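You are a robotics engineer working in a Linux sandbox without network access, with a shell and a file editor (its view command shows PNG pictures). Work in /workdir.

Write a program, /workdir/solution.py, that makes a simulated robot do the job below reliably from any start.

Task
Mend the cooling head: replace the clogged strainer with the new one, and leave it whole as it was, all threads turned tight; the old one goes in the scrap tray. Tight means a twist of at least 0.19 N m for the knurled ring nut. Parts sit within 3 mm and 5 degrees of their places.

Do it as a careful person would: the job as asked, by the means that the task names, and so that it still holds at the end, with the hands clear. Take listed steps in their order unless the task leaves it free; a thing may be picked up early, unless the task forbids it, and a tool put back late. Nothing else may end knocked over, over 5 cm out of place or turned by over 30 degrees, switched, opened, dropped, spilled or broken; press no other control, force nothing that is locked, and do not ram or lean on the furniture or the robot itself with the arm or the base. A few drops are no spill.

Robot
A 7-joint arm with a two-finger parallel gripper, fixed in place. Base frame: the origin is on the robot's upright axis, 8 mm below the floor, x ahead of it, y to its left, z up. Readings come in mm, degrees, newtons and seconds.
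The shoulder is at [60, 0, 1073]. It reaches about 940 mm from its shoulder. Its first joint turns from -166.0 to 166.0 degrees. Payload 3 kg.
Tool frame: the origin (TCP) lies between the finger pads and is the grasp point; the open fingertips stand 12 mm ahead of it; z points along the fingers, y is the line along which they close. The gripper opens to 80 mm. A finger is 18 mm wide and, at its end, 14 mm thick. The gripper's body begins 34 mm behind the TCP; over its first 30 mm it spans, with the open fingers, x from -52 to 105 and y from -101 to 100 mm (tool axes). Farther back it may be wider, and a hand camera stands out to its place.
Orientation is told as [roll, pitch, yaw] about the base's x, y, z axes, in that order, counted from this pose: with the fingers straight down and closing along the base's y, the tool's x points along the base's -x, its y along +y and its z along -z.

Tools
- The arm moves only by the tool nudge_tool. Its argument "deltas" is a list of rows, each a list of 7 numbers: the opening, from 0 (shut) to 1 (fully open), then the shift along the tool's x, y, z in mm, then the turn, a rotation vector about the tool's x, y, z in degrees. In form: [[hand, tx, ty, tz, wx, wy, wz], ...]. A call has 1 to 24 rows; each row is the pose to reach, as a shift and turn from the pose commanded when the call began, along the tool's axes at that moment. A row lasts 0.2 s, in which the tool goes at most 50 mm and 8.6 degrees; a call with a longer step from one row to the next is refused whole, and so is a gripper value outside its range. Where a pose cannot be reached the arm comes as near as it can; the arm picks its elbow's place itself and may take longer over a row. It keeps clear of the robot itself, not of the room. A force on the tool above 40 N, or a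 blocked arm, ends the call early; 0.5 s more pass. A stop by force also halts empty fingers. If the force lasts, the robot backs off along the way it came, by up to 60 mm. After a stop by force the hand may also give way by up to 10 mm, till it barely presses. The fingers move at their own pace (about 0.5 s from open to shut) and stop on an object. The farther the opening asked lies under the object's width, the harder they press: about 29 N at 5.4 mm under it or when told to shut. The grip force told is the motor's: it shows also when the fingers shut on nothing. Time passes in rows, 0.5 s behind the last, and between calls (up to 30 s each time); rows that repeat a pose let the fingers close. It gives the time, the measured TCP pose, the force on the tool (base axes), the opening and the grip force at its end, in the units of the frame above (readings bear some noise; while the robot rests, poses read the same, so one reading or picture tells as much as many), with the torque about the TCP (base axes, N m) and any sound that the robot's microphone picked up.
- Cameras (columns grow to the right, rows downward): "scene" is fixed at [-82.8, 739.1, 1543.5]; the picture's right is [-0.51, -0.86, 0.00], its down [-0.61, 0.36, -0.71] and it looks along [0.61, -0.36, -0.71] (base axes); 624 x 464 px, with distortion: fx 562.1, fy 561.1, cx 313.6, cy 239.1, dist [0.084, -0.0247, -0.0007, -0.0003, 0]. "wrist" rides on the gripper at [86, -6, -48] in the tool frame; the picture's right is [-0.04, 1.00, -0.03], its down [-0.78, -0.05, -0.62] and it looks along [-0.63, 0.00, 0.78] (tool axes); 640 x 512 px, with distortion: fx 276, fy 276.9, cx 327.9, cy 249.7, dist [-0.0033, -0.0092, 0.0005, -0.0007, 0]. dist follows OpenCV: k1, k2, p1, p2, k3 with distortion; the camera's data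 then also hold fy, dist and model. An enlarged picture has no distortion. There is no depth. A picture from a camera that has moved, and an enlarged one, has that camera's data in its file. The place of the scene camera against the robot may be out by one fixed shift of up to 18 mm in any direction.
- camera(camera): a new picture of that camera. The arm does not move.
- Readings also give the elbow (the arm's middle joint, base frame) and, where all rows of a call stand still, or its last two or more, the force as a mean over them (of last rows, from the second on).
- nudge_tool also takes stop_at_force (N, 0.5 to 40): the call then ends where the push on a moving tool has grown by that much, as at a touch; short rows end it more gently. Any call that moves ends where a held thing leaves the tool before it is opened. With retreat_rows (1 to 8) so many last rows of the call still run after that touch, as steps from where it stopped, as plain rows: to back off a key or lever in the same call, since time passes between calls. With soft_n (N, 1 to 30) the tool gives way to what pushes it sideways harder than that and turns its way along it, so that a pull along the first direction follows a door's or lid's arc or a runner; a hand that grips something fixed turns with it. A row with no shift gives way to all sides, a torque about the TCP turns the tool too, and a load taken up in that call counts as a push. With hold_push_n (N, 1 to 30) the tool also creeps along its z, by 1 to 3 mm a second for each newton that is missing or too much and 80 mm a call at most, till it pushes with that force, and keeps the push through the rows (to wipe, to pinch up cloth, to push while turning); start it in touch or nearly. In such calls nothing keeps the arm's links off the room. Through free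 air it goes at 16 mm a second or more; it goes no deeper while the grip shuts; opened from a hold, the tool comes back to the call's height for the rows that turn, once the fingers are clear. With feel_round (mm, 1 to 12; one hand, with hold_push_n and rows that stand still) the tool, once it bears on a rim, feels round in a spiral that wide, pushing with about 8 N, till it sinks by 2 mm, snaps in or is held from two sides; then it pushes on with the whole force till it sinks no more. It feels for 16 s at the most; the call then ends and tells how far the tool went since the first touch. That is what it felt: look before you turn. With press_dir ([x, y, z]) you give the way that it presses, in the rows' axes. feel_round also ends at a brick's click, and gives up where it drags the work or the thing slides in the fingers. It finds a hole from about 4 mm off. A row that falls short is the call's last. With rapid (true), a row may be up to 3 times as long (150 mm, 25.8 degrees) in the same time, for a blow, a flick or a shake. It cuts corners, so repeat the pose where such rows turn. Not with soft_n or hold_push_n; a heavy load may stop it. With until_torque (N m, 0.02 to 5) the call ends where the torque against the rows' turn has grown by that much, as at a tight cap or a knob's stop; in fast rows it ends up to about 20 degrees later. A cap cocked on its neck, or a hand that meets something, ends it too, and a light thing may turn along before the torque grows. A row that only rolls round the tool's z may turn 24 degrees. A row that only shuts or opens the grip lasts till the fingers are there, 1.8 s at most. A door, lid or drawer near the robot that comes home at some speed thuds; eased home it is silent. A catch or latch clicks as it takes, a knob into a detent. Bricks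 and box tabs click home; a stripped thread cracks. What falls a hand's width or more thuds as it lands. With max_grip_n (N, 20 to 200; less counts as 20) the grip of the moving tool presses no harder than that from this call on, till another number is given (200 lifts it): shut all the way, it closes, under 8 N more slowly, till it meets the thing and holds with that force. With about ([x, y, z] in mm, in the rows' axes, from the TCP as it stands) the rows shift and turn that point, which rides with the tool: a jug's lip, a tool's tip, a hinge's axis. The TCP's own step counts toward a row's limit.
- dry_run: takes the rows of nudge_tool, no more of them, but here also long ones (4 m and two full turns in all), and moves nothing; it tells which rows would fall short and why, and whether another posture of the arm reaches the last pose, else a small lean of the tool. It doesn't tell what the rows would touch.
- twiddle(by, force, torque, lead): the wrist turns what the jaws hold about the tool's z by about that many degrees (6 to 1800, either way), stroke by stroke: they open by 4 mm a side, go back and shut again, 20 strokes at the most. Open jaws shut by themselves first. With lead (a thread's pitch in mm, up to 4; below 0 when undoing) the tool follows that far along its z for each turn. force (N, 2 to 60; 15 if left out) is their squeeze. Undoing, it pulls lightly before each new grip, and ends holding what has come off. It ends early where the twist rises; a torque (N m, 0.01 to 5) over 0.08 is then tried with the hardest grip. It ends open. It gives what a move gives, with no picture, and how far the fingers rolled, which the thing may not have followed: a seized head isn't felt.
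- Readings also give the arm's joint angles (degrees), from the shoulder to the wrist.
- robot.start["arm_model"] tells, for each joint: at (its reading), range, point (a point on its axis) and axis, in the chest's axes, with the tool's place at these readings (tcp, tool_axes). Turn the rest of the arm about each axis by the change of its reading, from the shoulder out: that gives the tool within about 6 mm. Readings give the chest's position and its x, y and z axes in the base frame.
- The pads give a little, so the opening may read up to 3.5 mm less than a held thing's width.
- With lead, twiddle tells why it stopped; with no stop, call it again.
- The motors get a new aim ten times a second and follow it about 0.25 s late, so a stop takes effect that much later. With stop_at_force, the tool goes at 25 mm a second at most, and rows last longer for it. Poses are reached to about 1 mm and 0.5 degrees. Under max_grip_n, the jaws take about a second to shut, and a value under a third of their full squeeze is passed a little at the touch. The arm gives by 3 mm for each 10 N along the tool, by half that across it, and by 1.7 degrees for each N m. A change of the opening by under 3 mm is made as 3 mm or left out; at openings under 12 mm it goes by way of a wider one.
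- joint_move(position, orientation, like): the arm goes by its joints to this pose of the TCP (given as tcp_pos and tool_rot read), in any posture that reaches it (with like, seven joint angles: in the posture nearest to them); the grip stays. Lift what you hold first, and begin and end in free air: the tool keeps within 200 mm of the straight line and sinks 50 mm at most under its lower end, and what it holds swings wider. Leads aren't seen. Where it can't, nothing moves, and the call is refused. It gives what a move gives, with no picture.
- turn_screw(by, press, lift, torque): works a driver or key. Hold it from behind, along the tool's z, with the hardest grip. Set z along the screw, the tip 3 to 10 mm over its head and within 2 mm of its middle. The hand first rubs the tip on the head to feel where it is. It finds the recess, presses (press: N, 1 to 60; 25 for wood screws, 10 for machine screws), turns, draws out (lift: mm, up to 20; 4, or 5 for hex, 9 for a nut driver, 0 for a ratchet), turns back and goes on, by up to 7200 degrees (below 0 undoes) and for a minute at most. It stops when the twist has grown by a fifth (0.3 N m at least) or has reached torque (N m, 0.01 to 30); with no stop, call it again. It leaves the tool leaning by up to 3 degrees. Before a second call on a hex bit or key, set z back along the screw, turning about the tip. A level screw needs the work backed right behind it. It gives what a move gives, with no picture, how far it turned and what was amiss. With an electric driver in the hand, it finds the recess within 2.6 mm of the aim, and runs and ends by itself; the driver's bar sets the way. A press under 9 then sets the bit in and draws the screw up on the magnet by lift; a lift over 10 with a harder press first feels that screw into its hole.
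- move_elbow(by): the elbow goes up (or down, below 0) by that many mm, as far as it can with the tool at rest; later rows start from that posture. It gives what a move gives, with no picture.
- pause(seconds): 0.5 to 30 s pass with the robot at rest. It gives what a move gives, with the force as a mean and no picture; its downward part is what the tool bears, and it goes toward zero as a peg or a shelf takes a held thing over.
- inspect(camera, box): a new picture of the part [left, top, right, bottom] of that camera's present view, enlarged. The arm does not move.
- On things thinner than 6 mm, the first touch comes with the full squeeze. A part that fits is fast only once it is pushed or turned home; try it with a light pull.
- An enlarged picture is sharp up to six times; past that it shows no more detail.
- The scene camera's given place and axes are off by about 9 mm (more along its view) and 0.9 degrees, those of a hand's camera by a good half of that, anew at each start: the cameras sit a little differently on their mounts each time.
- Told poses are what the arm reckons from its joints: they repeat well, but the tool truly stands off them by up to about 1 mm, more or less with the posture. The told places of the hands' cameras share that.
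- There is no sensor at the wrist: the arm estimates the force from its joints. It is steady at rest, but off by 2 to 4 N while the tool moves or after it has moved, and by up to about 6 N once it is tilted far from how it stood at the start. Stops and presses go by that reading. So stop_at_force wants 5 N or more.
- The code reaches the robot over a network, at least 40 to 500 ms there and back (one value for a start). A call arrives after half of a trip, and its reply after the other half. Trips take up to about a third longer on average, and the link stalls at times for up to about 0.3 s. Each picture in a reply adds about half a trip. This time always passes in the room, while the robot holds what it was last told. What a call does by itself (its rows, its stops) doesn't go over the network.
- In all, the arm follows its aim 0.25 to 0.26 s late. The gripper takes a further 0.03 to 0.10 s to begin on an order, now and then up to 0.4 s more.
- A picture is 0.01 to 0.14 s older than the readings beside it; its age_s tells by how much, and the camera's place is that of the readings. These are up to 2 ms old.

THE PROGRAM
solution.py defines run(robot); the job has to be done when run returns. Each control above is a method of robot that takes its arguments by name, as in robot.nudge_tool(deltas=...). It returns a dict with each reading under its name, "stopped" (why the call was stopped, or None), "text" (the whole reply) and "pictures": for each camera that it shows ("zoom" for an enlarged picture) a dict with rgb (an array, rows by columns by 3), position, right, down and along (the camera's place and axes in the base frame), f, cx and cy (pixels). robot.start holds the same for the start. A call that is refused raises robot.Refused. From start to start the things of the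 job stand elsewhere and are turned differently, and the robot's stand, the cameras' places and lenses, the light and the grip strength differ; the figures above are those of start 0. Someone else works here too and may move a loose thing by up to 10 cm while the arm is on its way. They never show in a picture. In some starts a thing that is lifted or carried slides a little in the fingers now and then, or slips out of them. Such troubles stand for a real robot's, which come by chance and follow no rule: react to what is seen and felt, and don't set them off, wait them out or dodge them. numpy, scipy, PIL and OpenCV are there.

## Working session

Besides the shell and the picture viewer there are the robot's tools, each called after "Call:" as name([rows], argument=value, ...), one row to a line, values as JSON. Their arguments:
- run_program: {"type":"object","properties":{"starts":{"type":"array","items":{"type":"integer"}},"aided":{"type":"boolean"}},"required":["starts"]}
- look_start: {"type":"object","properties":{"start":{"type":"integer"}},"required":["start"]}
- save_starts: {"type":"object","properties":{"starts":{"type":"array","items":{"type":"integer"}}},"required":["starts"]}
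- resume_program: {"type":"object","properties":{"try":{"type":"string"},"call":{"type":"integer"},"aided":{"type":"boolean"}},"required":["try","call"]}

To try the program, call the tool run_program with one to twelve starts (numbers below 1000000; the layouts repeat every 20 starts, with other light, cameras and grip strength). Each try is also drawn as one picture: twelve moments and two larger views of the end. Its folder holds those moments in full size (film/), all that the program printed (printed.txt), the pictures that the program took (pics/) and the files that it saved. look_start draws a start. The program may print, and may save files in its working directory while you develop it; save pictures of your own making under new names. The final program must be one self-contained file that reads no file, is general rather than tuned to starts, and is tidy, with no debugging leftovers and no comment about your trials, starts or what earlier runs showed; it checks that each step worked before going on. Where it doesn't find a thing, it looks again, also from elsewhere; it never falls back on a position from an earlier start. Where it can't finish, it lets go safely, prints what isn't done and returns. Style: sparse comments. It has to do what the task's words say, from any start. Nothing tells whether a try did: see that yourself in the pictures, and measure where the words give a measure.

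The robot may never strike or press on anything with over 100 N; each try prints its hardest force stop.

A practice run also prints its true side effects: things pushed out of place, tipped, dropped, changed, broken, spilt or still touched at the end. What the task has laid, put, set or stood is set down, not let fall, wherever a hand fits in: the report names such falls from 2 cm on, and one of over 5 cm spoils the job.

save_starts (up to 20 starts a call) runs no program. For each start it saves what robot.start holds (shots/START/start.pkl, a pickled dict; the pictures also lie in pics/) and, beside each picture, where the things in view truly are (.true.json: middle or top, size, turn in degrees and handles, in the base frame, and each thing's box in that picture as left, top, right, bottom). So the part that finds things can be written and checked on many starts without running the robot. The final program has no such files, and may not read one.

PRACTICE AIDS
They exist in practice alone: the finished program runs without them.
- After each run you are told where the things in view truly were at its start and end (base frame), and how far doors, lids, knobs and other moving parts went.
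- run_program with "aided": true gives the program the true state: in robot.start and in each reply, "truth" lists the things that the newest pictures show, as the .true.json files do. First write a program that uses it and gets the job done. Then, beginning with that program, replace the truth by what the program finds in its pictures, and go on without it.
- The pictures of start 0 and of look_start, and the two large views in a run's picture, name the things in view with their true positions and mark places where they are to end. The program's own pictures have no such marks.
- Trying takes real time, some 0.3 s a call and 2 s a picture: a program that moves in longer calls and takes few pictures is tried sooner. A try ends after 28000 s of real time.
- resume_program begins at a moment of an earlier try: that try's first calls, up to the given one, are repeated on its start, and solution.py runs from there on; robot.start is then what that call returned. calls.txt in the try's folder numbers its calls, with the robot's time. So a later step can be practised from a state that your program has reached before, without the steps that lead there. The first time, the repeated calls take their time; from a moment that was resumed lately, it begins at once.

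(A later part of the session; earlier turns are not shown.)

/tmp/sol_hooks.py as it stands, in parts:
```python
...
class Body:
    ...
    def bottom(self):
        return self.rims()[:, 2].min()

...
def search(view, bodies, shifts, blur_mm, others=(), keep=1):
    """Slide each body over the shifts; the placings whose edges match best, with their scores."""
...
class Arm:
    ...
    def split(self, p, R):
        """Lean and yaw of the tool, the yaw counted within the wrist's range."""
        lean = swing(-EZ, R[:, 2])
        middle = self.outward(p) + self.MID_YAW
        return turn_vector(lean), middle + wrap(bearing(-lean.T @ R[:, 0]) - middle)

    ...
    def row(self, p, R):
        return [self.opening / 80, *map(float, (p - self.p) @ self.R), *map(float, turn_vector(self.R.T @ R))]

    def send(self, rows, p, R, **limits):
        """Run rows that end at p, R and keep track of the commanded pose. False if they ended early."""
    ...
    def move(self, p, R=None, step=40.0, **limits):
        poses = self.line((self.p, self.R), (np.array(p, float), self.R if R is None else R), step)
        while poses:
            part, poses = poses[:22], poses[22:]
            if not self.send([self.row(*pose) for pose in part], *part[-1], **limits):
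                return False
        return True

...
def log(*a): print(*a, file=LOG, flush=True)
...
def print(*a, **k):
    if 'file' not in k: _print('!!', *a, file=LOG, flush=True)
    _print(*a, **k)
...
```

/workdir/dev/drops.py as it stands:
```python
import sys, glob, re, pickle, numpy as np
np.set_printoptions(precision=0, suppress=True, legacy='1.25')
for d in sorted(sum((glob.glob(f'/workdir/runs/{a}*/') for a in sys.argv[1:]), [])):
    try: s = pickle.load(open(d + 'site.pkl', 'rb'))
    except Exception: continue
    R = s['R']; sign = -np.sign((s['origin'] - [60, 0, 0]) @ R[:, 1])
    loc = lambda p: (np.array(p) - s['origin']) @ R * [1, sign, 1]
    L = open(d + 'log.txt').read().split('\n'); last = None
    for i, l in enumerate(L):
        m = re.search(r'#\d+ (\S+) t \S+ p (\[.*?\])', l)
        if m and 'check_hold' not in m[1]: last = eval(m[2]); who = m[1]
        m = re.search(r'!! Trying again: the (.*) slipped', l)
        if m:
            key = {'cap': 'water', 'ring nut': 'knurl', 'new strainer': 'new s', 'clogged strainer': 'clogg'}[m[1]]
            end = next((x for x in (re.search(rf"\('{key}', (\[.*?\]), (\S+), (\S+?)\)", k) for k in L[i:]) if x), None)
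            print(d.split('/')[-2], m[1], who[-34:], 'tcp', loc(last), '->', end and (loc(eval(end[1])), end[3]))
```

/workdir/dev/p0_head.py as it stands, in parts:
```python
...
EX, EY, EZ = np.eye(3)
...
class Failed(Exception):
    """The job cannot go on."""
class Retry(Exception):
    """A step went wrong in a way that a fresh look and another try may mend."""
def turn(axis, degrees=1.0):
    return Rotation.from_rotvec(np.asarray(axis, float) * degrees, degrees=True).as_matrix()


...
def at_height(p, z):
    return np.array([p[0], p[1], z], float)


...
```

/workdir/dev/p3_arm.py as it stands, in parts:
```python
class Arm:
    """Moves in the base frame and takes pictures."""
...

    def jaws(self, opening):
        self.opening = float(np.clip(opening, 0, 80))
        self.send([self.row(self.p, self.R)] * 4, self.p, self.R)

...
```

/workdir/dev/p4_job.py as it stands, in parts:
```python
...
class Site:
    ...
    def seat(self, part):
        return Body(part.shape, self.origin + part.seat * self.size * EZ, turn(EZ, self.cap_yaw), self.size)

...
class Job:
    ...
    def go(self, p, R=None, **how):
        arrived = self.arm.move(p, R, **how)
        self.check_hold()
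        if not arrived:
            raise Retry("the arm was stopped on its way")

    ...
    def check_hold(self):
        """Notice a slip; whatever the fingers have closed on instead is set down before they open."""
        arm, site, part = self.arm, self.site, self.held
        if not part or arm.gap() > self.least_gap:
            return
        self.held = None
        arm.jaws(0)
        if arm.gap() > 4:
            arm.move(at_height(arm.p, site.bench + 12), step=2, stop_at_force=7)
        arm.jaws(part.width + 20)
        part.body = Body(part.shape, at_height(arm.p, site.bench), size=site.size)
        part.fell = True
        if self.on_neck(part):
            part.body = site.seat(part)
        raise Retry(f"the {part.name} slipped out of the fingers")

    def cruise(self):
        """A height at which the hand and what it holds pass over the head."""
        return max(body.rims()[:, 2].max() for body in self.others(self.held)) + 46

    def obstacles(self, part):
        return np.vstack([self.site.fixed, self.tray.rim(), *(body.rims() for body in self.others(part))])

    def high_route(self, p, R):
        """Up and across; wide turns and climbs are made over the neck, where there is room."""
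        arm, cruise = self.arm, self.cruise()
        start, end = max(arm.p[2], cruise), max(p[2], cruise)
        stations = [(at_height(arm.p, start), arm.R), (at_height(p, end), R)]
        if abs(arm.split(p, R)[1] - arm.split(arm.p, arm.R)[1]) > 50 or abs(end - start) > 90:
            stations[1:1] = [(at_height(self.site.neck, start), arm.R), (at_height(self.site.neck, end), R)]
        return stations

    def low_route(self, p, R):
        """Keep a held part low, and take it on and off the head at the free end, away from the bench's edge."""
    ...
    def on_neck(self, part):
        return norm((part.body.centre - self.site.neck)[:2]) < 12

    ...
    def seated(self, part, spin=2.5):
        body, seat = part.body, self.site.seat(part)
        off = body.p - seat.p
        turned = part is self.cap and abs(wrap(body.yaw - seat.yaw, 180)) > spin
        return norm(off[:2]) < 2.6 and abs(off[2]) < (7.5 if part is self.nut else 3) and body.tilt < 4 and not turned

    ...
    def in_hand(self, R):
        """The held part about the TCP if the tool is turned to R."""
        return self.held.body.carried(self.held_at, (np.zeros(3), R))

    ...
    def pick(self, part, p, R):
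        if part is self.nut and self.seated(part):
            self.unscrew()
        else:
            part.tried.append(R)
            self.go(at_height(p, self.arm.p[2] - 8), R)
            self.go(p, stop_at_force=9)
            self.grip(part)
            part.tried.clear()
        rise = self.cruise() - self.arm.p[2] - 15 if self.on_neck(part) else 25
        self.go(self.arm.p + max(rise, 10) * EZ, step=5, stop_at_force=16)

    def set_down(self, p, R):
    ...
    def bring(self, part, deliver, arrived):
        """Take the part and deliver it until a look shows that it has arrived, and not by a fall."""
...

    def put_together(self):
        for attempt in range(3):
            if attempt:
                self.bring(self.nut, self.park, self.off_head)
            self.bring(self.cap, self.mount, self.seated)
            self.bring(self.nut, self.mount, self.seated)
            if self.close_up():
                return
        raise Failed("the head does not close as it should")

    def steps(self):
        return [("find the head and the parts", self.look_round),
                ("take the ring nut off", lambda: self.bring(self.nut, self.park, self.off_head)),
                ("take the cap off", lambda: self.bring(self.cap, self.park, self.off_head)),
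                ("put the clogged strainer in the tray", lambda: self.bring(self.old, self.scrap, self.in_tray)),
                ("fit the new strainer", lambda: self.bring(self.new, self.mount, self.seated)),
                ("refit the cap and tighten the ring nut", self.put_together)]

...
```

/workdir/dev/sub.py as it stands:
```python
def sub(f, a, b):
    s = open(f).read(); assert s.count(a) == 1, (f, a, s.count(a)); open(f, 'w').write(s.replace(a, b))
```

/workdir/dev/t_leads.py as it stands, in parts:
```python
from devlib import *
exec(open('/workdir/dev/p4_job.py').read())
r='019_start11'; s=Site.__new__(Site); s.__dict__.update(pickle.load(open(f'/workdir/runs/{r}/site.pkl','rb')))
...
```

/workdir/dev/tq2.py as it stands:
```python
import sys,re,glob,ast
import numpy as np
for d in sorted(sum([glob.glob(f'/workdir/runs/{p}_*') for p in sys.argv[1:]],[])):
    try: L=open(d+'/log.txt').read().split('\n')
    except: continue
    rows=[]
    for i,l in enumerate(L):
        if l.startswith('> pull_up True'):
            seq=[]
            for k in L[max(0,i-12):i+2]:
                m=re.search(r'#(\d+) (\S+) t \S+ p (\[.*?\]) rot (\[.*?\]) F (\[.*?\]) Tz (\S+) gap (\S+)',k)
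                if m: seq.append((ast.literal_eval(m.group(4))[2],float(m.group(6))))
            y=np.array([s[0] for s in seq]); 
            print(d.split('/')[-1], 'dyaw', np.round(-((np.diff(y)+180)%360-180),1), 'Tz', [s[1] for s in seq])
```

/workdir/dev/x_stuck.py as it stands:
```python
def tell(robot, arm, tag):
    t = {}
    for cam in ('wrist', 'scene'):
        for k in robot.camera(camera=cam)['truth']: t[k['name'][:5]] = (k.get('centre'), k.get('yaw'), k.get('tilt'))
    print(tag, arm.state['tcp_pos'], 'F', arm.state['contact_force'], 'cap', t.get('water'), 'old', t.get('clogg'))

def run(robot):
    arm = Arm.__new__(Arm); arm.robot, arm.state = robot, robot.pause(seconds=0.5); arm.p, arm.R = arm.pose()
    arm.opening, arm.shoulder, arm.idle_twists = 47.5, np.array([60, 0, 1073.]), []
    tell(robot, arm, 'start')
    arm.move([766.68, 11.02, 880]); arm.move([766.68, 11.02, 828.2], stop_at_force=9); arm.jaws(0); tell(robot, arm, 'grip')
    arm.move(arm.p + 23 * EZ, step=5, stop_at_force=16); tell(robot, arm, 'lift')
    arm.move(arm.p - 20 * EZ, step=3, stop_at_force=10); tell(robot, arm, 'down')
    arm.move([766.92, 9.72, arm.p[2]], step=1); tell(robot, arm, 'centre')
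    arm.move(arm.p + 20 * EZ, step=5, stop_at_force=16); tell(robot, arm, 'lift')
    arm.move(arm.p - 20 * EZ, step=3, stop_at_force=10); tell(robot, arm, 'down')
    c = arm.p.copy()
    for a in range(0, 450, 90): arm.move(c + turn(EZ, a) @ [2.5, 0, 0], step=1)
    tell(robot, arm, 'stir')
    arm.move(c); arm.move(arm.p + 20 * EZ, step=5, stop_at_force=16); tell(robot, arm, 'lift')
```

Call:
resume_program(try="023_start103", call=103, aided=true)

```text
start 103: the program ran to its end; ended at 191 s after 34 calls; force stops 0; side effects: ts cap is still touched; picture: runs/025_start103/film.png
truly, at the start (base frame, mm): new strainer middle [840.0, -66.0, 743.0], turned 79.0 degrees; water cap middle [767.0, 9.0, 823.0], turned -82.0 degrees; knurled ring nut middle [767.0, 9.0, 803.0], turned -82.0 degrees; scrap tray top [757.0, -214.0, 731.0], turned 88.0 degrees; scrap tray middle [757.0, -214.0, 741.0], turned 88.0 degrees
truly, at the end (base frame, mm): new strainer middle [840.0, -66.0, 743.0], turned 79.0 degrees; water cap middle [767.0, 9.0, 853.0], turned -82.0 degrees; knurled ring nut middle [677.0, -71.0, 735.0], turned -126.0 degrees; clogged strainer middle [768.0, 9.0, 804.0], turned -83.0 degrees; scrap tray top [757.0, -214.0, 731.0], turned 88.0 degrees; brown mailer tuck flap middle [926.0, 41.0, 729.0], turned to -0.0 degrees (shut 90.0, open 0.0); scrap tray middle [757.0, -214.0, 741.0], turned 88.0 degrees; brown mailer lid middle [1002.0, 63.0, 729.0], turned to -0.0 degrees (shut 90.0, open 0.0); brown mailer right lid wing middle [975.0, 154.0, 729.0], turned to 0.0 degrees (shut 90.0, open 0.0); brown mailer left lid wing middle [1028.0, -27.0, 729.0], turned to 0.0 degrees (shut 90.0, open 0.0); brown mailer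 back wall middle [1081.0, 86.0, 729.0], turned to -0.0 degrees (shut 90.0, open 0.0); brown mailer right back ear middle [1054.0, 186.0, 729.0], turned to 0.0 degrees (shut 90.0, open 0.0); brown mailer left back ear middle [1112.0, -13.0, 729.0], turned to 0.0 degrees (shut 90.0, open 0.0); leaflet middle [873.0, 379.0, 860.0], turned -75.0 degrees; leaflet middle [988.0, -343.0, 860.0], turned 98.0 degrees; brown mailer middle [1162.0, 110.0, 729.0], turned 106.0 degrees
truly, parts that move: brown mailer tuck flap turns from 90 (shut) to 0 (open) degrees: -0 at the start, -0 to -0 on the way, -0 at the end; brown mailer lid turns from 90 (shut) to 0 (open) degrees: -0 at the start, -0 to -0 on the way, -0 at the end; brown mailer right lid wing turns from 90 (shut) to 0 (open) degrees: 0 at the start, 0 to 0 on the way, 0 at the end; brown mailer left lid wing turns from 90 (shut) to 0 (open) degrees: 0 at the start, 0 to 0 on the way, 0 at the end; brown mailer back wall turns from 90 (shut) to 0 (open) degrees: -0 at the start, -0 to -0 on the way, -0 at the end; brown mailer right back ear turns from 90 (shut) to 0 (open) degrees: 0 at the start, 0 to 0 on the way, 0 at the end; brown mailer left back ear turns from 90 (shut) to 0 (open) degrees: 0 at the start, 0 to 0 on the way, 0 at the end; brown mailer right outer wall turns from 90 (shut) to 0 (open) degrees: -0 at the start, -0 to -0 on the way, -0 at the end
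start [767.0, 9.7, 888.3] F [-0.8, -0.3, 1.2] cap ([766.0, 10.0, 823.0], -81.0, 0) old None
grip [766.7, 11.0, 828.3] F [1.1, -0.3, 0.4] cap ([766.0, 10.0, 823.0], -81.0, 0) old None
lift [766.4, 11.1, 851.2] F [1.0, -0.5, -1.4] cap ([766.0, 10.0, 845.0], -81.0, 0) old ([767.0, 9.0, 804.0], -82.0, 0)
down [766.7, 11.1, 831.3] F [0.2, -0.4, 0.9] cap ([766.0, 10.0, 826.0], -81.0, 0) old ([767.0, 10.0, 804.0], -82.0, 0)
centre [767.1, 9.7, 830.8] F [-0.2, -0.4, -1.6] cap ([767.0, 9.0, 825.0], -81.0, 0) old None
lift [766.3, 9.0, 841.8] F [-2.6, -1.2, 1.5] cap ([767.0, 8.0, 834.0], -83.0, 0) old ([767.0, 10.0, 808.0], -82.0, 0)
down [767.2, 9.1, 840.9] F [0.7, -0.7, 1.3] cap ([767.0, 8.0, 833.0], -82.0, 2) old ([767.0, 10.0, 808.0], -82.0, 1)
stir [769.4, 9.3, 840.7] F [-0.1, -0.5, 0.5] cap ([769.0, 9.0, 833.0], -81.0, 2) old ([768.0, 10.0, 809.0], -82.0, 4)
lift [766.8, 9.9, 860.6] F [1.2, -1.4, -2.1] cap ([767.0, 9.0, 853.0], -82.0, 2) old ([768.0, 9.0, 804.0], -83.0, 0)
```

```bash
cd /workdir/dev && python3 - <<'EOF'
s=open('x_stuck.py').read()
s=s[:s.index("    tell(robot, arm, 'start')")]+'''    arm.opening = 0
    tell(robot, arm, 'start')
    top = np.array([766.92, 9.72, 851]); arm.move(top)
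    for k in range(2):
        ok = arm.move(top - 18 * EZ, step=1.5, stop_at_force=8); tell(robot, arm, f'down {ok}')
        c = arm.p.copy()
        for a in range(0, 450, 90):
            arm.move(c + turn(EZ, a) @ [2.5, 0, 0], step=1); tell(robot, arm, 'stir')
        arm.move(c); ok = arm.move(top, step=5, stop_at_force=16); tell(robot, arm, f'lift {ok}')
'''
open('x_stuck.py','w').write(s)
EOF
./build x_stuck.py
```

```text
(no output)
```

Call:
resume_program(try="023_start103", call=108, aided=true)

```text
start 103: the program ran to its end; ended at 203 s after 48 calls; force stops 0; side effects: ts cap is still touched; picture: runs/026_start103/film.png
truly, at the start (base frame, mm): new strainer middle [840.0, -66.0, 743.0], turned 79.0 degrees; water cap middle [767.0, 9.0, 823.0], turned -82.0 degrees; knurled ring nut middle [767.0, 9.0, 803.0], turned -82.0 degrees; scrap tray top [757.0, -214.0, 731.0], turned 88.0 degrees; scrap tray middle [757.0, -214.0, 741.0], turned 88.0 degrees
truly, at the end (base frame, mm): new strainer middle [840.0, -66.0, 743.0], turned 79.0 degrees; water cap middle [767.0, 9.0, 845.0], turned -81.0 degrees; knurled ring nut middle [677.0, -71.0, 735.0], turned -126.0 degrees; clogged strainer middle [765.0, 9.0, 822.0], turned -81.0 degrees; scrap tray top [757.0, -214.0, 731.0], turned 88.0 degrees; brown mailer tuck flap middle [926.0, 41.0, 729.0], turned to -0.0 degrees (shut 90.0, open 0.0); scrap tray middle [757.0, -214.0, 741.0], turned 88.0 degrees; brown mailer lid middle [1002.0, 63.0, 729.0], turned to -0.0 degrees (shut 90.0, open 0.0); brown mailer right lid wing middle [975.0, 154.0, 729.0], turned to 0.0 degrees (shut 90.0, open 0.0); brown mailer left lid wing middle [1028.0, -27.0, 729.0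], turned to 0.0 degrees (shut 90.0, open 0.0); brown mailer back wall middle [1081.0, 86.0, 729.0], turned to -0.0 degrees (shut 90.0, open 0.0); brown mailer right back ear middle [1054.0, 186.0, 729.0], turned to 0.0 degrees (shut 90.0, open 0.0); brown mailer left back ear middle [1112.0, -13.0, 729.0], turned to 0.0 degrees (shut 90.0, open 0.0); leaflet middle [873.0, 379.0, 860.0], turned -75.0 degrees; leaflet middle [988.0, -343.0, 860.0], turned 98.0 degrees; brown mailer middle [1162.0, 110.0, 729.0], turned 106.0 degrees
truly, parts that move: brown mailer tuck flap turns from 90 (shut) to 0 (open) degrees: -0 at the start, -0 to -0 on the way, -0 at the end; brown mailer lid turns from 90 (shut) to 0 (open) degrees: -0 at the start, -0 to -0 on the way, -0 at the end; brown mailer right lid wing turns from 90 (shut) to 0 (open) degrees: 0 at the start, 0 to 0 on the way, 0 at the end; brown mailer left lid wing turns from 90 (shut) to 0 (open) degrees: 0 at the start, 0 to 0 on the way, 0 at the end; brown mailer back wall turns from 90 (shut) to 0 (open) degrees: -0 at the start, -0 to -0 on the way, -0 at the end; brown mailer right back ear turns from 90 (shut) to 0 (open) degrees: 0 at the start, 0 to 0 on the way, 0 at the end; brown mailer left back ear turns from 90 (shut) to 0 (open) degrees: 0 at the start, 0 to 0 on the way, 0 at the end; brown mailer right outer wall turns from 90 (shut) to 0 (open) degrees: -0 at the start, -0 to -0 on the way, -0 at the end
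start [766.8, 11.0, 850.7] F [-0.2, 0.0, -1.4] cap ([767.0, 10.0, 845.0], -81.0, 0) old ([767.0, 9.0, 826.0], -81.0, 0)
down True [766.7, 9.8, 833.2] F [1.1, 0.2, 0.8] cap ([767.0, 9.0, 828.0], -81.0, 0) old None
stir [767.1, 9.8, 833.3] F [-6.9, 0.1, 3.7] cap ([769.0, 10.0, 828.0], -81.0, 0) old None
stir [767.5, 11.5, 833.1] F [2.0, -3.5, 1.5] cap ([767.0, 11.0, 828.0], -81.0, 0) old ([766.0, 10.0, 804.0], -82.0, 0)
stir [764.6, 10.0, 833.9] F [1.0, -0.4, 0.4] cap ([765.0, 9.0, 828.0], -81.0, 0) old None
stir [766.7, 7.1, 833.3] F [0.7, 0.3, 0.3] cap ([767.0, 6.0, 828.0], -81.0, 0) old None
stir [769.3, 9.8, 833.6] F [0.2, -0.1, -0.9] cap ([769.0, 9.0, 828.0], -81.0, 1) old ([768.0, 9.0, 804.0], -82.0, 0)
lift True [767.1, 10.1, 850.7] F [-0.2, 0.2, -2.0] cap ([767.0, 9.0, 845.0], -81.0, 1) old ([765.0, 9.0, 821.0], -81.0, 0)
down True [767.3, 10.1, 832.7] F [0.0, -0.7, -0.1] cap ([767.0, 9.0, 828.0], -81.0, 1) old ([766.0, 9.0, 804.0], -82.0, 0)
stir [769.1, 9.6, 832.7] F [-0.8, -0.6, 0.5] cap ([769.0, 9.0, 827.0], -81.0, 1) old ([767.0, 9.0, 804.0], -81.0, 0)
stir [767.4, 10.9, 832.8] F [0.9, -3.4, 1.5] cap ([767.0, 11.0, 827.0], -81.0, 1) old None
stir [764.7, 10.1, 833.0] F [-0.4, 0.2, -0.5] cap ([764.0, 9.0, 828.0], -81.0, 0) old None
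stir [767.3, 7.4, 832.9] F [-0.3, 0.3, -0.7] cap ([767.0, 7.0, 828.0], -81.0, 1) old None
stir [769.2, 9.6, 833.1] F [-0.3, -0.9, -0.5] cap ([769.0, 9.0, 828.0], -81.0, 1) old ([767.0, 9.0, 804.0], -81.0, 0)
lift True [766.4, 10.3, 850.5] F [1.0, -0.2, -1.5] cap ([767.0, 9.0, 845.0], -81.0, 0) old ([765.0, 9.0, 822.0], -82.0, 0)
```

```bash
cd /workdir/dev && python3 - <<'EOF'
s=open('x_stuck.py').read()
s=s[:s.index("    arm.opening = 0\n")]+'''    arm.opening = 0
    top = np.array([766.92, 9.72, 851]); R0 = arm.R.copy(); arm.move(top)
    def state():
        t = {k['name'][:5]: k for k in robot.camera(camera='wrist')['truth']}
        o, c = t.get('clogg'), t.get('water')
        if not o: return True, 'hidden'
        return o['centre'][2] > 806, f"{o['centre'][2]-804:.0f}/{o['yaw']-c['yaw']:.0f}d/{c['centre'][2]-845:.0f}"
    def path(offsets, twists=None):
        c = arm.p.copy(); twists = np.zeros(len(offsets)) if twists is None else twists
        poses = [(c + o, turn(EZ, a) @ arm.R) for o, a in zip(offsets, twists)]
        arm.send([arm.row(*q) for q in poses], *poses[-1])
    ring = lambda radii, step=45: [turn(EZ, step * i) @ [r, 0, 0] for i, r in enumerate(radii)]
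    def down(): return arm.move(top - 18 * EZ, R0, step=3, stop_at_force=8)
    def up(): return arm.move(top, step=5, stop_at_force=16)
    def stick():
        c = arm.p.copy()
        for a in range(0, 450, 90): arm.move(c + turn(EZ, a) @ [2.7, 0, 0], step=1)
        arm.move(c)
    methods = {'A': lambda: path(ring([1.3] * 16 + [0])), 'B': lambda: path(ring(np.linspace(2.2, 0, 24))),
               'C': lambda: path(ring(np.linspace(2.2, 0, 24)), np.linspace(0, 15, 24)), 'D': lambda: None,
               'T': lambda: path(ring([0] * 6), np.linspace(0, 30, 6))}
    for k in range(4):
        for name, f in methods.items():
            for n in range(3):
                s, txt = state()
                if s: break
                down(); stick(); up()
            else: s, txt = state()
            a = down(); f(); b = up()
            print(name, n, txt, '->', state()[1], '' if a and b else (a, b), end=' | ')
        print()
'''
open('x_stuck.py','w').write(s)
EOF
./build x_stuck.py
```

```text
(no output)
```

Call:
resume_program(try="023_start103", call=108, aided=true)

```text
start 103: the program ran to its end; ended at 817 s after 512 calls; force stops 0; side effects: ts cap is still touched; picture: runs/027_start103/film.png
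truly, at the start (base frame, mm): new strainer middle [840.0, -66.0, 743.0], turned 79.0 degrees; water cap middle [767.0, 9.0, 823.0], turned -82.0 degrees; knurled ring nut middle [767.0, 9.0, 803.0], turned -82.0 degrees; scrap tray top [757.0, -214.0, 731.0], turned 88.0 degrees; scrap tray middle [757.0, -214.0, 741.0], turned 88.0 degrees
truly, at the end (base frame, mm): new strainer middle [840.0, -66.0, 743.0], turned 79.0 degrees; water cap middle [767.0, 9.0, 840.0], turned -37.0 degrees; knurled ring nut middle [677.0, -71.0, 735.0], turned -126.0 degrees; clogged strainer middle [767.0, 9.0, 804.0], turned -175.0 degrees; scrap tray top [757.0, -214.0, 731.0], turned 88.0 degrees; brown mailer tuck flap middle [926.0, 41.0, 729.0], turned to -0.0 degrees (shut 90.0, open 0.0); scrap tray middle [757.0, -214.0, 741.0], turned 88.0 degrees; brown mailer lid middle [1002.0, 63.0, 729.0], turned to -0.0 degrees (shut 90.0, open 0.0); brown mailer right lid wing middle [975.0, 154.0, 729.0], turned to 0.0 degrees (shut 90.0, open 0.0); brown mailer left lid wing middle [1028.0, -27.0, 729.0], turned to 0.0 degrees (shut 90.0, open 0.0); brown mailer back wall middle [1081.0, 86.0, 729.0], turned to -0.0 degrees (shut 90.0, open 0.0); brown mailer right back ear middle [1054.0, 186.0, 729.0], turned to 0.0 degrees (shut 90.0, open 0.0); brown mailer left back ear middle [1112.0, -13.0, 729.0], turned to 0.0 degrees (shut 90.0, open 0.0); leaflet middle [873.0, 379.0, 860.0], turned -75.0 degrees; leaflet middle [988.0, -343.0, 860.0], turned 98.0 degrees; brown mailer middle [1162.0, 110.0, 729.0], turned 106.0 degrees
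truly, parts that move: brown mailer tuck flap turns from 90 (shut) to 0 (open) degrees: -0 at the start, -0 to -0 on the way, -0 at the end; brown mailer lid turns from 90 (shut) to 0 (open) degrees: -0 at the start, -0 to -0 on the way, -0 at the end; brown mailer right lid wing turns from 90 (shut) to 0 (open) degrees: 0 at the start, 0 to 0 on the way, 0 at the end; brown mailer left lid wing turns from 90 (shut) to 0 (open) degrees: 0 at the start, 0 to 0 on the way, 0 at the end; brown mailer back wall turns from 90 (shut) to 0 (open) degrees: -0 at the start, -0 to -0 on the way, -0 at the end; brown mailer right back ear turns from 90 (shut) to 0 (open) degrees: 0 at the start, 0 to 0 on the way, 0 at the end; brown mailer left back ear turns from 90 (shut) to 0 (open) degrees: 0 at the start, 0 to 0 on the way, 0 at the end; brown mailer right outer wall turns from 90 (shut) to 0 (open) degrees: -0 at the start, -0 to -0 on the way, -0 at the end
A 0 23/-1d/1 -> 0/-1d/0  | B 2 18/1d/0 -> 0/-1d/1  | C 1 17/0d/0 -> 0/-14d/1  | D 2 0/-3d/0 -> 0/-3d/0  | T 2 0/-3d/0 -> 0/-33d/0  | 
A 2 0/-10d/-1 -> 0/-10d/0  | B 2 17/-30d/-1 -> 0/-39d/-1  | C 2 0/-61d/-5 -> 0/-80d/-5  | D 2 0/240d/-5 -> 0/240d/-5  | T 2 0/190d/-5 -> 0/161d/-5  | 
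A 1 17/180d/-5 -> 0/180d/-5 (False, True) | B 2 0/128d/-5 -> 0/122d/-5  | C 2 17/89d/-5 -> 0/80d/-5  | D 2 0/35d/-4 -> 0/35d/-4  | T 2 0/-17d/-4 -> 0/-47d/-5  | 
A 2 0/-42d/-6 -> 0/-42d/-6  | B 2 16/-59d/-6 -> 0/-62d/-6  | C 2 0/-91d/-6 -> 0/-107d/-5  | D 2 17/240d/-5 -> 17/241d/-5  | T 0 17/241d/-5 -> 0/-138d/-5  |
```

```bash
cd /workdir/dev && python3 - <<'EOF'
from sub import sub
sub('p3_arm.py','''    def jaws(self, opening):''','''    def rock(self):
        """Go round in a small, dying circle, twisting to and fro."""
        poses = [(self.p + turn(EZ, 720 * t) @ [1.7 - t, 0, 0], turn(EZ, 15 * np.sin(np.pi * t)) @ self.R)
                 for t in np.linspace(0, 1, 17)] + [(self.p, self.R)]
        self.send([self.row(*pose) for pose in poses], *poses[-1])

    def jaws(self, opening):''')
sub('p4_job.py','''        rise = self.cruise() - self.arm.p[2] - 15 if self.on_neck(part) else 25
        self.go(self.arm.p + max(rise, 10) * EZ, step=5, stop_at_force=16)
''','''        if self.on_neck(part):
            self.draw_off(part)
        else:
            self.go(self.arm.p + 25 * EZ, step=5, stop_at_force=16)

    def draw_off(self, part):
        """Lift the held part off the neck and rock it where it binds. The cap is always rocked free of the strainer."""
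        arm = self.arm
        top = at_height(arm.p, max(self.cruise() - 15, arm.p[2] + 10))
        if part is self.cap and self.seated(part, spin=90):
            top = at_height(self.site.neck - self.in_hand(arm.R).p, top[2])
            arm.move(at_height(top, arm.p[2] + 4), step=2, stop_at_force=16)
            arm.rock()
        for _ in range(4):
            free = arm.move(top, step=5, stop_at_force=16)
            self.check_hold()
            if free:
                return
            arm.rock()
        raise Retry(f"the {part.name} binds on the neck")
''')
sub('p4_job.py','''    def put_together(self):''','''    def take_cap_off(self):
        """A parked cap that stands above the bench has the strainer in it and goes back for another try."""
        for _ in range(4):
            self.bring(self.cap, self.park, self.off_head)
            if self.cap.body.bottom() < self.site.bench + 7:
                return
            print("Trying again: the strainer came out with the cap.")
            self.bring(self.cap, self.mount, self.seated)
        raise Failed("the strainer does not come out of the cap")

    def put_together(self):''')
sub('p4_job.py','''("take the cap off", lambda: self.bring(self.cap, self.park, self.off_head))''','''("take the cap off", self.take_cap_off)''')
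EOF
cat > stick.py <<'EOF'

# ---- development: wedge the strainer in the cap before the cap is lifted
_draw = Job.draw_off; _rock = Arm.rock; _N = [0]; _MODE = [None]
def _stuck(self):
    t = {k['name'][:5]: k for k in self.arm.robot.camera(camera='wrist')['truth']}
    o = t.get('clogg'); return not o or o['centre'][2] > self.site.seat(self.old).centre[2] + 4
def _draw_stuck(self, part):
    arm = self.arm
    if part is not self.cap or not _MODE[0]: return _draw(self, part)
    mode, _MODE[0] = _MODE[0], None
    c = at_height(self.site.neck - self.in_hand(arm.R).p, arm.p[2] + 0.7)
    for n in range(6):
        for a in range(0, 450, 90): arm.move(c + turn(EZ, a + 35 * n) @ [3.0, 0, 0], step=1)
        arm.move(c); ok = arm.move(c + 23 * EZ, step=5, stop_at_force=16); s = _stuck(self)
        arm.move(c, step=3, stop_at_force=8)
        if s: break
    if mode == 'norock': Arm.rock = lambda s: None
    try: _draw(self, part)
    finally: Arm.rock = _rock
    print(mode, 'wedged', s, n, ok, '-> stuck', _stuck(self))
Job.draw_off = _draw_stuck
_steps = Job.steps
def _stick_steps(self):
    def test():
        for mode in ('rock', 'rock', 'norock'):
            _MODE[0] = mode
            self.take_cap_off()
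            if mode == 'rock': self.bring(self.cap, self.mount, self.seated)
    steps = _steps(self)
    return steps[:2] + [('test', test)] + steps[3:4]
Job.steps = _stick_steps
EOF
./build hooks.py stick.py; python3 drops.py 023; for s in 100 101 102 104 105 106 107 108 109; do grep -c 'pull_up False' ../runs/023_start$s/log.txt; done | tr '\n' ' '; python3 tq2.py 023 | cut -c1-170
```

```text
023_start107 ring nut bring/park/travel tcp [88.  0. 97.] -> None
023_start107 cap bring/mount/travel tcp [90. 54. 82.] -> None
023_start107 cap bring/mount/travel tcp [88. -1. 81.] -> None
0 9 4 3 1 0 1 6 4 023_start100 dyaw [1.8 2.  1.7 1.2 2.  1. ] Tz [0.38, 0.32, 0.3, 0.31, 0.61, 0.71, 0.04]
023_start101 dyaw [1.7 1.9 1.8 1.3 1.6 1.6] Tz [0.12, 0.02, 0.1, 0.16, 0.46, 0.5, -0.28]
023_start102 dyaw [1.7 1.7 1.8 1.8 0.9 1.5] Tz [0.31, 0.35, 0.42, 0.47, 0.47, 0.94, 0.16]
023_start104 dyaw [-0.  -0.  71.6  0.4  1.7  1.7  1.6  1.1] Tz [0.23, 0.24, 0.25, -0.21, 0.47, 0.53, 0.54, 0.73, 0.17]
023_start105 dyaw [1.8 2.1 1.4 1.8 1.7 1. ] Tz [0.17, 0.21, 0.26, 0.2, 0.5, 0.41, -0.07]
023_start106 dyaw [1.5 1.8 2.  1.7 1.  1.5] Tz [0.38, 0.41, 0.43, 0.41, 0.39, 0.81, 0.01]
023_start107 dyaw [1.6 2.  1.6 2.1 0.8 1.5] Tz [0.37, 0.4, 0.48, 0.49, 0.45, 0.93, 0.16]
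023_start108 dyaw [-61.4   0.5  -0.   -0.   61.2   0.6   1.6   1.8   1. ] Tz [0.1, 0.1, -0.01, 0.19, 0.19, -0.31, 0.28, 0.58, 0.39, 0.06]
023_start109 dyaw [35.2  1.   1.7  2.   1.5  2.1  0.5] Tz [0.17, 0.04, 0.4, 0.48, 0.41, 0.53, 0.54, 0.21]
```

Call:
run_program(starts=[3,6,12], aided=true)

```text
start 3: the program ran to its end; ended at 550 s after 341 calls; force stops 0; side effects: none; picture: runs/028_start3/film.png
truly, at the start (base frame, mm): new strainer middle [840.0, -66.0, 743.0], turned 79.0 degrees; water cap middle [767.0, 9.0, 823.0], turned -82.0 degrees; knurled ring nut middle [767.0, 9.0, 803.0], turned -82.0 degrees; scrap tray top [757.0, -214.0, 731.0], turned 88.0 degrees
truly, at the end (base frame, mm): new strainer middle [840.0, -66.0, 743.0], turned 79.0 degrees; water cap middle [657.0, 59.0, 750.0], turned -82.0 degrees; knurled ring nut middle [677.0, -71.0, 735.0], turned -126.0 degrees; clogged strainer middle [755.0, -214.0, 747.0], turned 170.0 degrees; scrap tray top [757.0, -214.0, 731.0], turned 88.0 degrees; scrap tray middle [757.0, -214.0, 741.0], turned 88.0 degrees; brown mailer tuck flap middle [926.0, 41.0, 729.0], turned to -0.0 degrees (shut 90.0, open 0.0)
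truly, parts that move: brown mailer tuck flap turns from 90 (shut) to 0 (open) degrees: -0 at the start, -0 to -0 on the way, -0 at the end; brown mailer lid turns from 90 (shut) to 0 (open) degrees: -0 at the start, -0 to -0 on the way, -0 at the end; brown mailer right lid wing turns from 90 (shut) to 0 (open) degrees: 0 at the start, 0 to 0 on the way, 0 at the end; brown mailer left lid wing turns from 90 (shut) to 0 (open) degrees: 0 at the start, 0 to 0 on the way, 0 at the end; brown mailer back wall turns from 90 (shut) to 0 (open) degrees: -0 at the start, -0 to -0 on the way, -0 at the end; brown mailer right back ear turns from 90 (shut) to 0 (open) degrees: 0 at the start, 0 to 0 on the way, 0 at the end; brown mailer left back ear turns from 90 (shut) to 0 (open) degrees: 0 at the start, 0 to 0 on the way, 0 at the end; brown mailer right outer wall turns from 90 (shut) to 0 (open) degrees: -0 at the start, -0 to -0 on the way, -0 at the end
rock wedged True 1 False -> stuck False
rock wedged True 1 True -> stuck False
norock wedged False 5 True -> stuck False
Done: the new strainer is in, the head is closed and tight, the old strainer is in the tray.

start 6: the program ran to its end; ended at 666 s after 412 calls; force stops 0; side effects: none; picture: runs/028_start6/film.png
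truly, at the start (base frame, mm): new strainer middle [531.0, 419.0, 732.0], turned 152.0 degrees; water cap middle [524.0, 539.0, 812.0], turned -39.0 degrees; knurled ring nut middle [524.0, 539.0, 792.0], turned -39.0 degrees; scrap tray top [690.0, 346.0, 721.0], turned 144.0 degrees
truly, at the end (base frame, mm): new strainer middle [531.0, 419.0, 732.0], turned 152.0 degrees; water cap middle [425.0, 489.0, 739.0], turned -39.0 degrees; knurled ring nut middle [587.0, 492.0, 725.0], turned -25.0 degrees; clogged strainer middle [690.0, 347.0, 736.0], turned -80.0 degrees; scrap tray top [690.0, 347.0, 721.0], turned 144.0 degrees; scrap tray middle [690.0, 347.0, 731.0], turned 144.0 degrees
truly, parts that move: brown mailer tuck flap turns from 90 (shut) to 0 (open) degrees: -0 at the start, -0 to -0 on the way, -0 at the end; brown mailer left lid wing turns from 90 (shut) to 0 (open) degrees: 0 at the start, 0 to 0 on the way, 0 at the end; brown mailer lid turns from 90 (shut) to 0 (open) degrees: -0 at the start, -0 to -0 on the way, -0 at the end; brown mailer left back ear turns from 90 (shut) to 0 (open) degrees: 0 at the start, 0 to 0 on the way, 0 at the end; brown mailer right lid wing turns from 90 (shut) to 0 (open) degrees: 0 at the start, 0 to 0 on the way, 0 at the end; brown mailer back wall turns from 90 (shut) to 0 (open) degrees: -0 at the start, -0 to -0 on the way, -0 at the end; brown mailer right back ear turns from 90 (shut) to 0 (open) degrees: 0 at the start, 0 to 0 on the way, 0 at the end; brown mailer left wall top turns from 90 (shut) to 0 (open) degrees: 0 at the start, 0 to 0 on the way, 0 at the end
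Trying again: the ring nut slipped out of the fingers.
rock wedged False 5 True -> stuck False
rock wedged True 2 True -> stuck False
Trying again: the cap slipped out of the fingers.
norock wedged False 5 True -> stuck False
Done: the new strainer is in, the head is closed and tight, the old strainer is in the tray.

start 12: the program ran to its end; ended at 639 s after 422 calls; force stops 0; side effects: none; picture: runs/028_start12/film.png
truly, at the start (base frame, mm): new strainer middle [620.0, -363.0, 736.0], turned 93.0 degrees; water cap middle [617.0, -216.0, 819.0], turned -99.0 degrees; knurled ring nut middle [617.0, -216.0, 799.0], turned -99.0 degrees; scrap tray top [502.0, -412.0, 724.0], turned -19.0 degrees
truly, at the end (base frame, mm): new strainer middle [620.0, -363.0, 736.0], turned 93.0 degrees; water cap middle [614.0, -215.0, 819.0], turned -99.0 degrees; knurled ring nut middle [517.0, -186.0, 728.0], turned -143.0 degrees; clogged strainer middle [508.0, -283.0, 736.0], turned -135.0 degrees; scrap tray top [502.0, -412.0, 724.0], turned -19.0 degrees; scrap tray middle [502.0, -412.0, 733.0], turned -19.0 degrees; brown mailer tuck flap middle [738.0, -259.0, 721.0], turned to -0.0 degrees (shut 90.0, open 0.0)
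truly, parts that move: brown mailer tuck flap turns from 90 (shut) to 0 (open) degrees: -0 at the start, -0 to -0 on the way, -0 at the end; brown mailer lid turns from 90 (shut) to 0 (open) degrees: -0 at the start, -0 to -0 on the way, -0 at the end; brown mailer right lid wing turns from 90 (shut) to 0 (open) degrees: 0 at the start, 0 to 0 on the way, 0 at the end; brown mailer left lid wing turns from 90 (shut) to 0 (open) degrees: 0 at the start, 0 to 0 on the way, 0 at the end; brown mailer back wall turns from 90 (shut) to 0 (open) degrees: -0 at the start, -0 to -0 on the way, -0 at the end; brown mailer right back ear turns from 90 (shut) to 0 (open) degrees: 0 at the start, 0 to 0 on the way, 0 at the end; brown mailer left back ear turns from 90 (shut) to 0 (open) degrees: 0 at the start, 0 to 0 on the way, 0 at the end; brown mailer right outer wall turns from 90 (shut) to 0 (open) degrees: -0 at the start, -0 to -0 on the way, -0 at the end
rock wedged True 0 False -> stuck False
Stopped: the cap could not be brought to its place. Not done: test; put the clogged strainer in the tray.
```

```bash
cd /workdir/dev && awk '/rock wedged/{f=1} f' ../runs/028_start12/log.txt | grep -E '^!!|^> (seated)|release/| pic .*(look_at|bring/look_in_hand)|stopped' | python3 -c "
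import sys,re
for l in list(sys.stdin)[:34]:
    if ' pic ' in l:
        g=lambda k:(re.search(r\"\('%s', ([^)]*)\)\"%k,l) or [0,'-'])[1].replace('.0','').replace(',','')
        print('pic',l.split()[2],'hand' if 'in_hand' in l else 'look','cap',g('water'),'old',g('clogg'))
    else: print(re.sub(r' t \S+| rot .*?\]| Tz.*|test/|bring/|take_cap_off/|\(.*s\)','',l.strip())[:100])
"
python3 - <<'EOF'
import glob,re,numpy as np
free=[]
for f in sorted(glob.glob('/workdir/runs/0[12]*/log.txt')):
    seq=[];pend=[]
    for l in open(f):
        if 'tighten/roll' in l: 
            seq=[]
            if 'stopped' not in l: free+=pend; pend=[]
        if 'pull_up/roll' in l: inp=True
        elif l.startswith('> twist'):
            if inp: seq.append(float(l.split()[2]))
        else: inp=False
        if l.startswith('> pull_up False'): pend.append(seq); seq=[]
        if l.startswith('> pull_up True'): pend=[]
free=[np.array(s) for s in free if len(s)>=4]
print(len(free),'free sequences; mean',np.mean(np.concatenate(free)).round(3),'sd',np.std(np.concatenate(free)).round(3))
for n in (1,2,4,7): print(n,np.sort([np.convolve(s,np.ones(n)/n,'valid').max() for s in free if len(s)>=n])[-5:].round(2))
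EOF
```

```text
!! rock wedged True 0 False -> stuck False
pic 26 hand cap [613 -215 839] -98 9 old [616 -216 799] -99 0
#129 park/set_down/touch_down p [505.1, -284.9, 750.3] F [0.8, 0.0, 1.3]
#130 park/set_down/release/jaws p [505.1, -284.9, 750.3] F [0.9, -0.4, 1.0]
pic 28 look cap [504 -285 743] -67 0 old -
pic 29 look cap [504 -285 743] -67 0 old -
> seated False 
pic 30 hand cap [503 -283 768] -68 1 old -
#149 park/set_down/touch_down p [499.7, -284.9, 747.6] F [0.1, -2.0, 1.7]
#150 park/set_down/release/jaws p [499.7, -284.9, 747.6] F [0.5, -2.7, 0.8]
pic 32 look cap [503 -285 743] -83 0 old -
> seated False 
pic 33 hand cap [504 -284 767] -83 0 old -
#169 mount/touch_down p [610.4, -213.9, 837.7] F [0.5, -3.9, 0.4]
#173 mount/touch_down p [611.2, -214.0, 851.0] F [-0.5, -0.6, -1.7]
#177 mount/touch_down p [610.3, -213.4, 838.1] F [1.6, -3.3, 1.3]
#181 mount/touch_down p [612.3, -214.5, 850.7] F [-0.4, -1.7, -2.9]
#185 mount/touch_down p [611.4, -212.8, 837.7] F [0.1, -2.9, -0.4]
#189 mount/touch_down p [609.7, -214.9, 843.5] F [-0.6, -0.7, 0.4]
#198 mount/park/set_down/touch_down p [498.6, -284.2, 747.6] F [-1.0, -1.1, -0.3]
#199 mount/park/set_down/release/jaws p [498.6, -284.2, 747.6] F [-0.5, -1.7, -1.2]
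pic 41 look cap [502 -284 743] -84 0 old -
> seated False 
pic 42 hand cap [502 -282 768] -83 1 old -
#216 park/set_down/touch_down p [499.4, -284.3, 746.4] F [-1.0, -3.0, -0.1]
#217 park/set_down/release/jaws p [499.4, -284.3, 746.4] F [-0.3, -3.5, -0.8]
pic 44 look cap [503 -284 743] -99 0 old -
> seated False 
pic 45 hand cap [504 -282 768] -99 0 old -
#234 park/set_down/touch_down p [499.8, -285.1, 746.3] F [-0.4, -2.0, -0.7]
#235 park/set_down/release/jaws p [499.5, -284.0, 746.2] F [-0.2, -1.6, -0.9]
pic 47 look cap [503 -285 743] -114 0 old -
> seated False 
pic 48 hand cap [503 -283 768] -114 0 old -
71 free sequences; mean 0.054 sd 0.098
1 [0.26 0.3  0.34 0.35 0.35]
2 [0.23 0.24 0.28 0.3  0.32]
4 [0.21 0.22 0.23 0.27 0.31]
7 [0.18 0.19 0.2  0.25 0.28]
```

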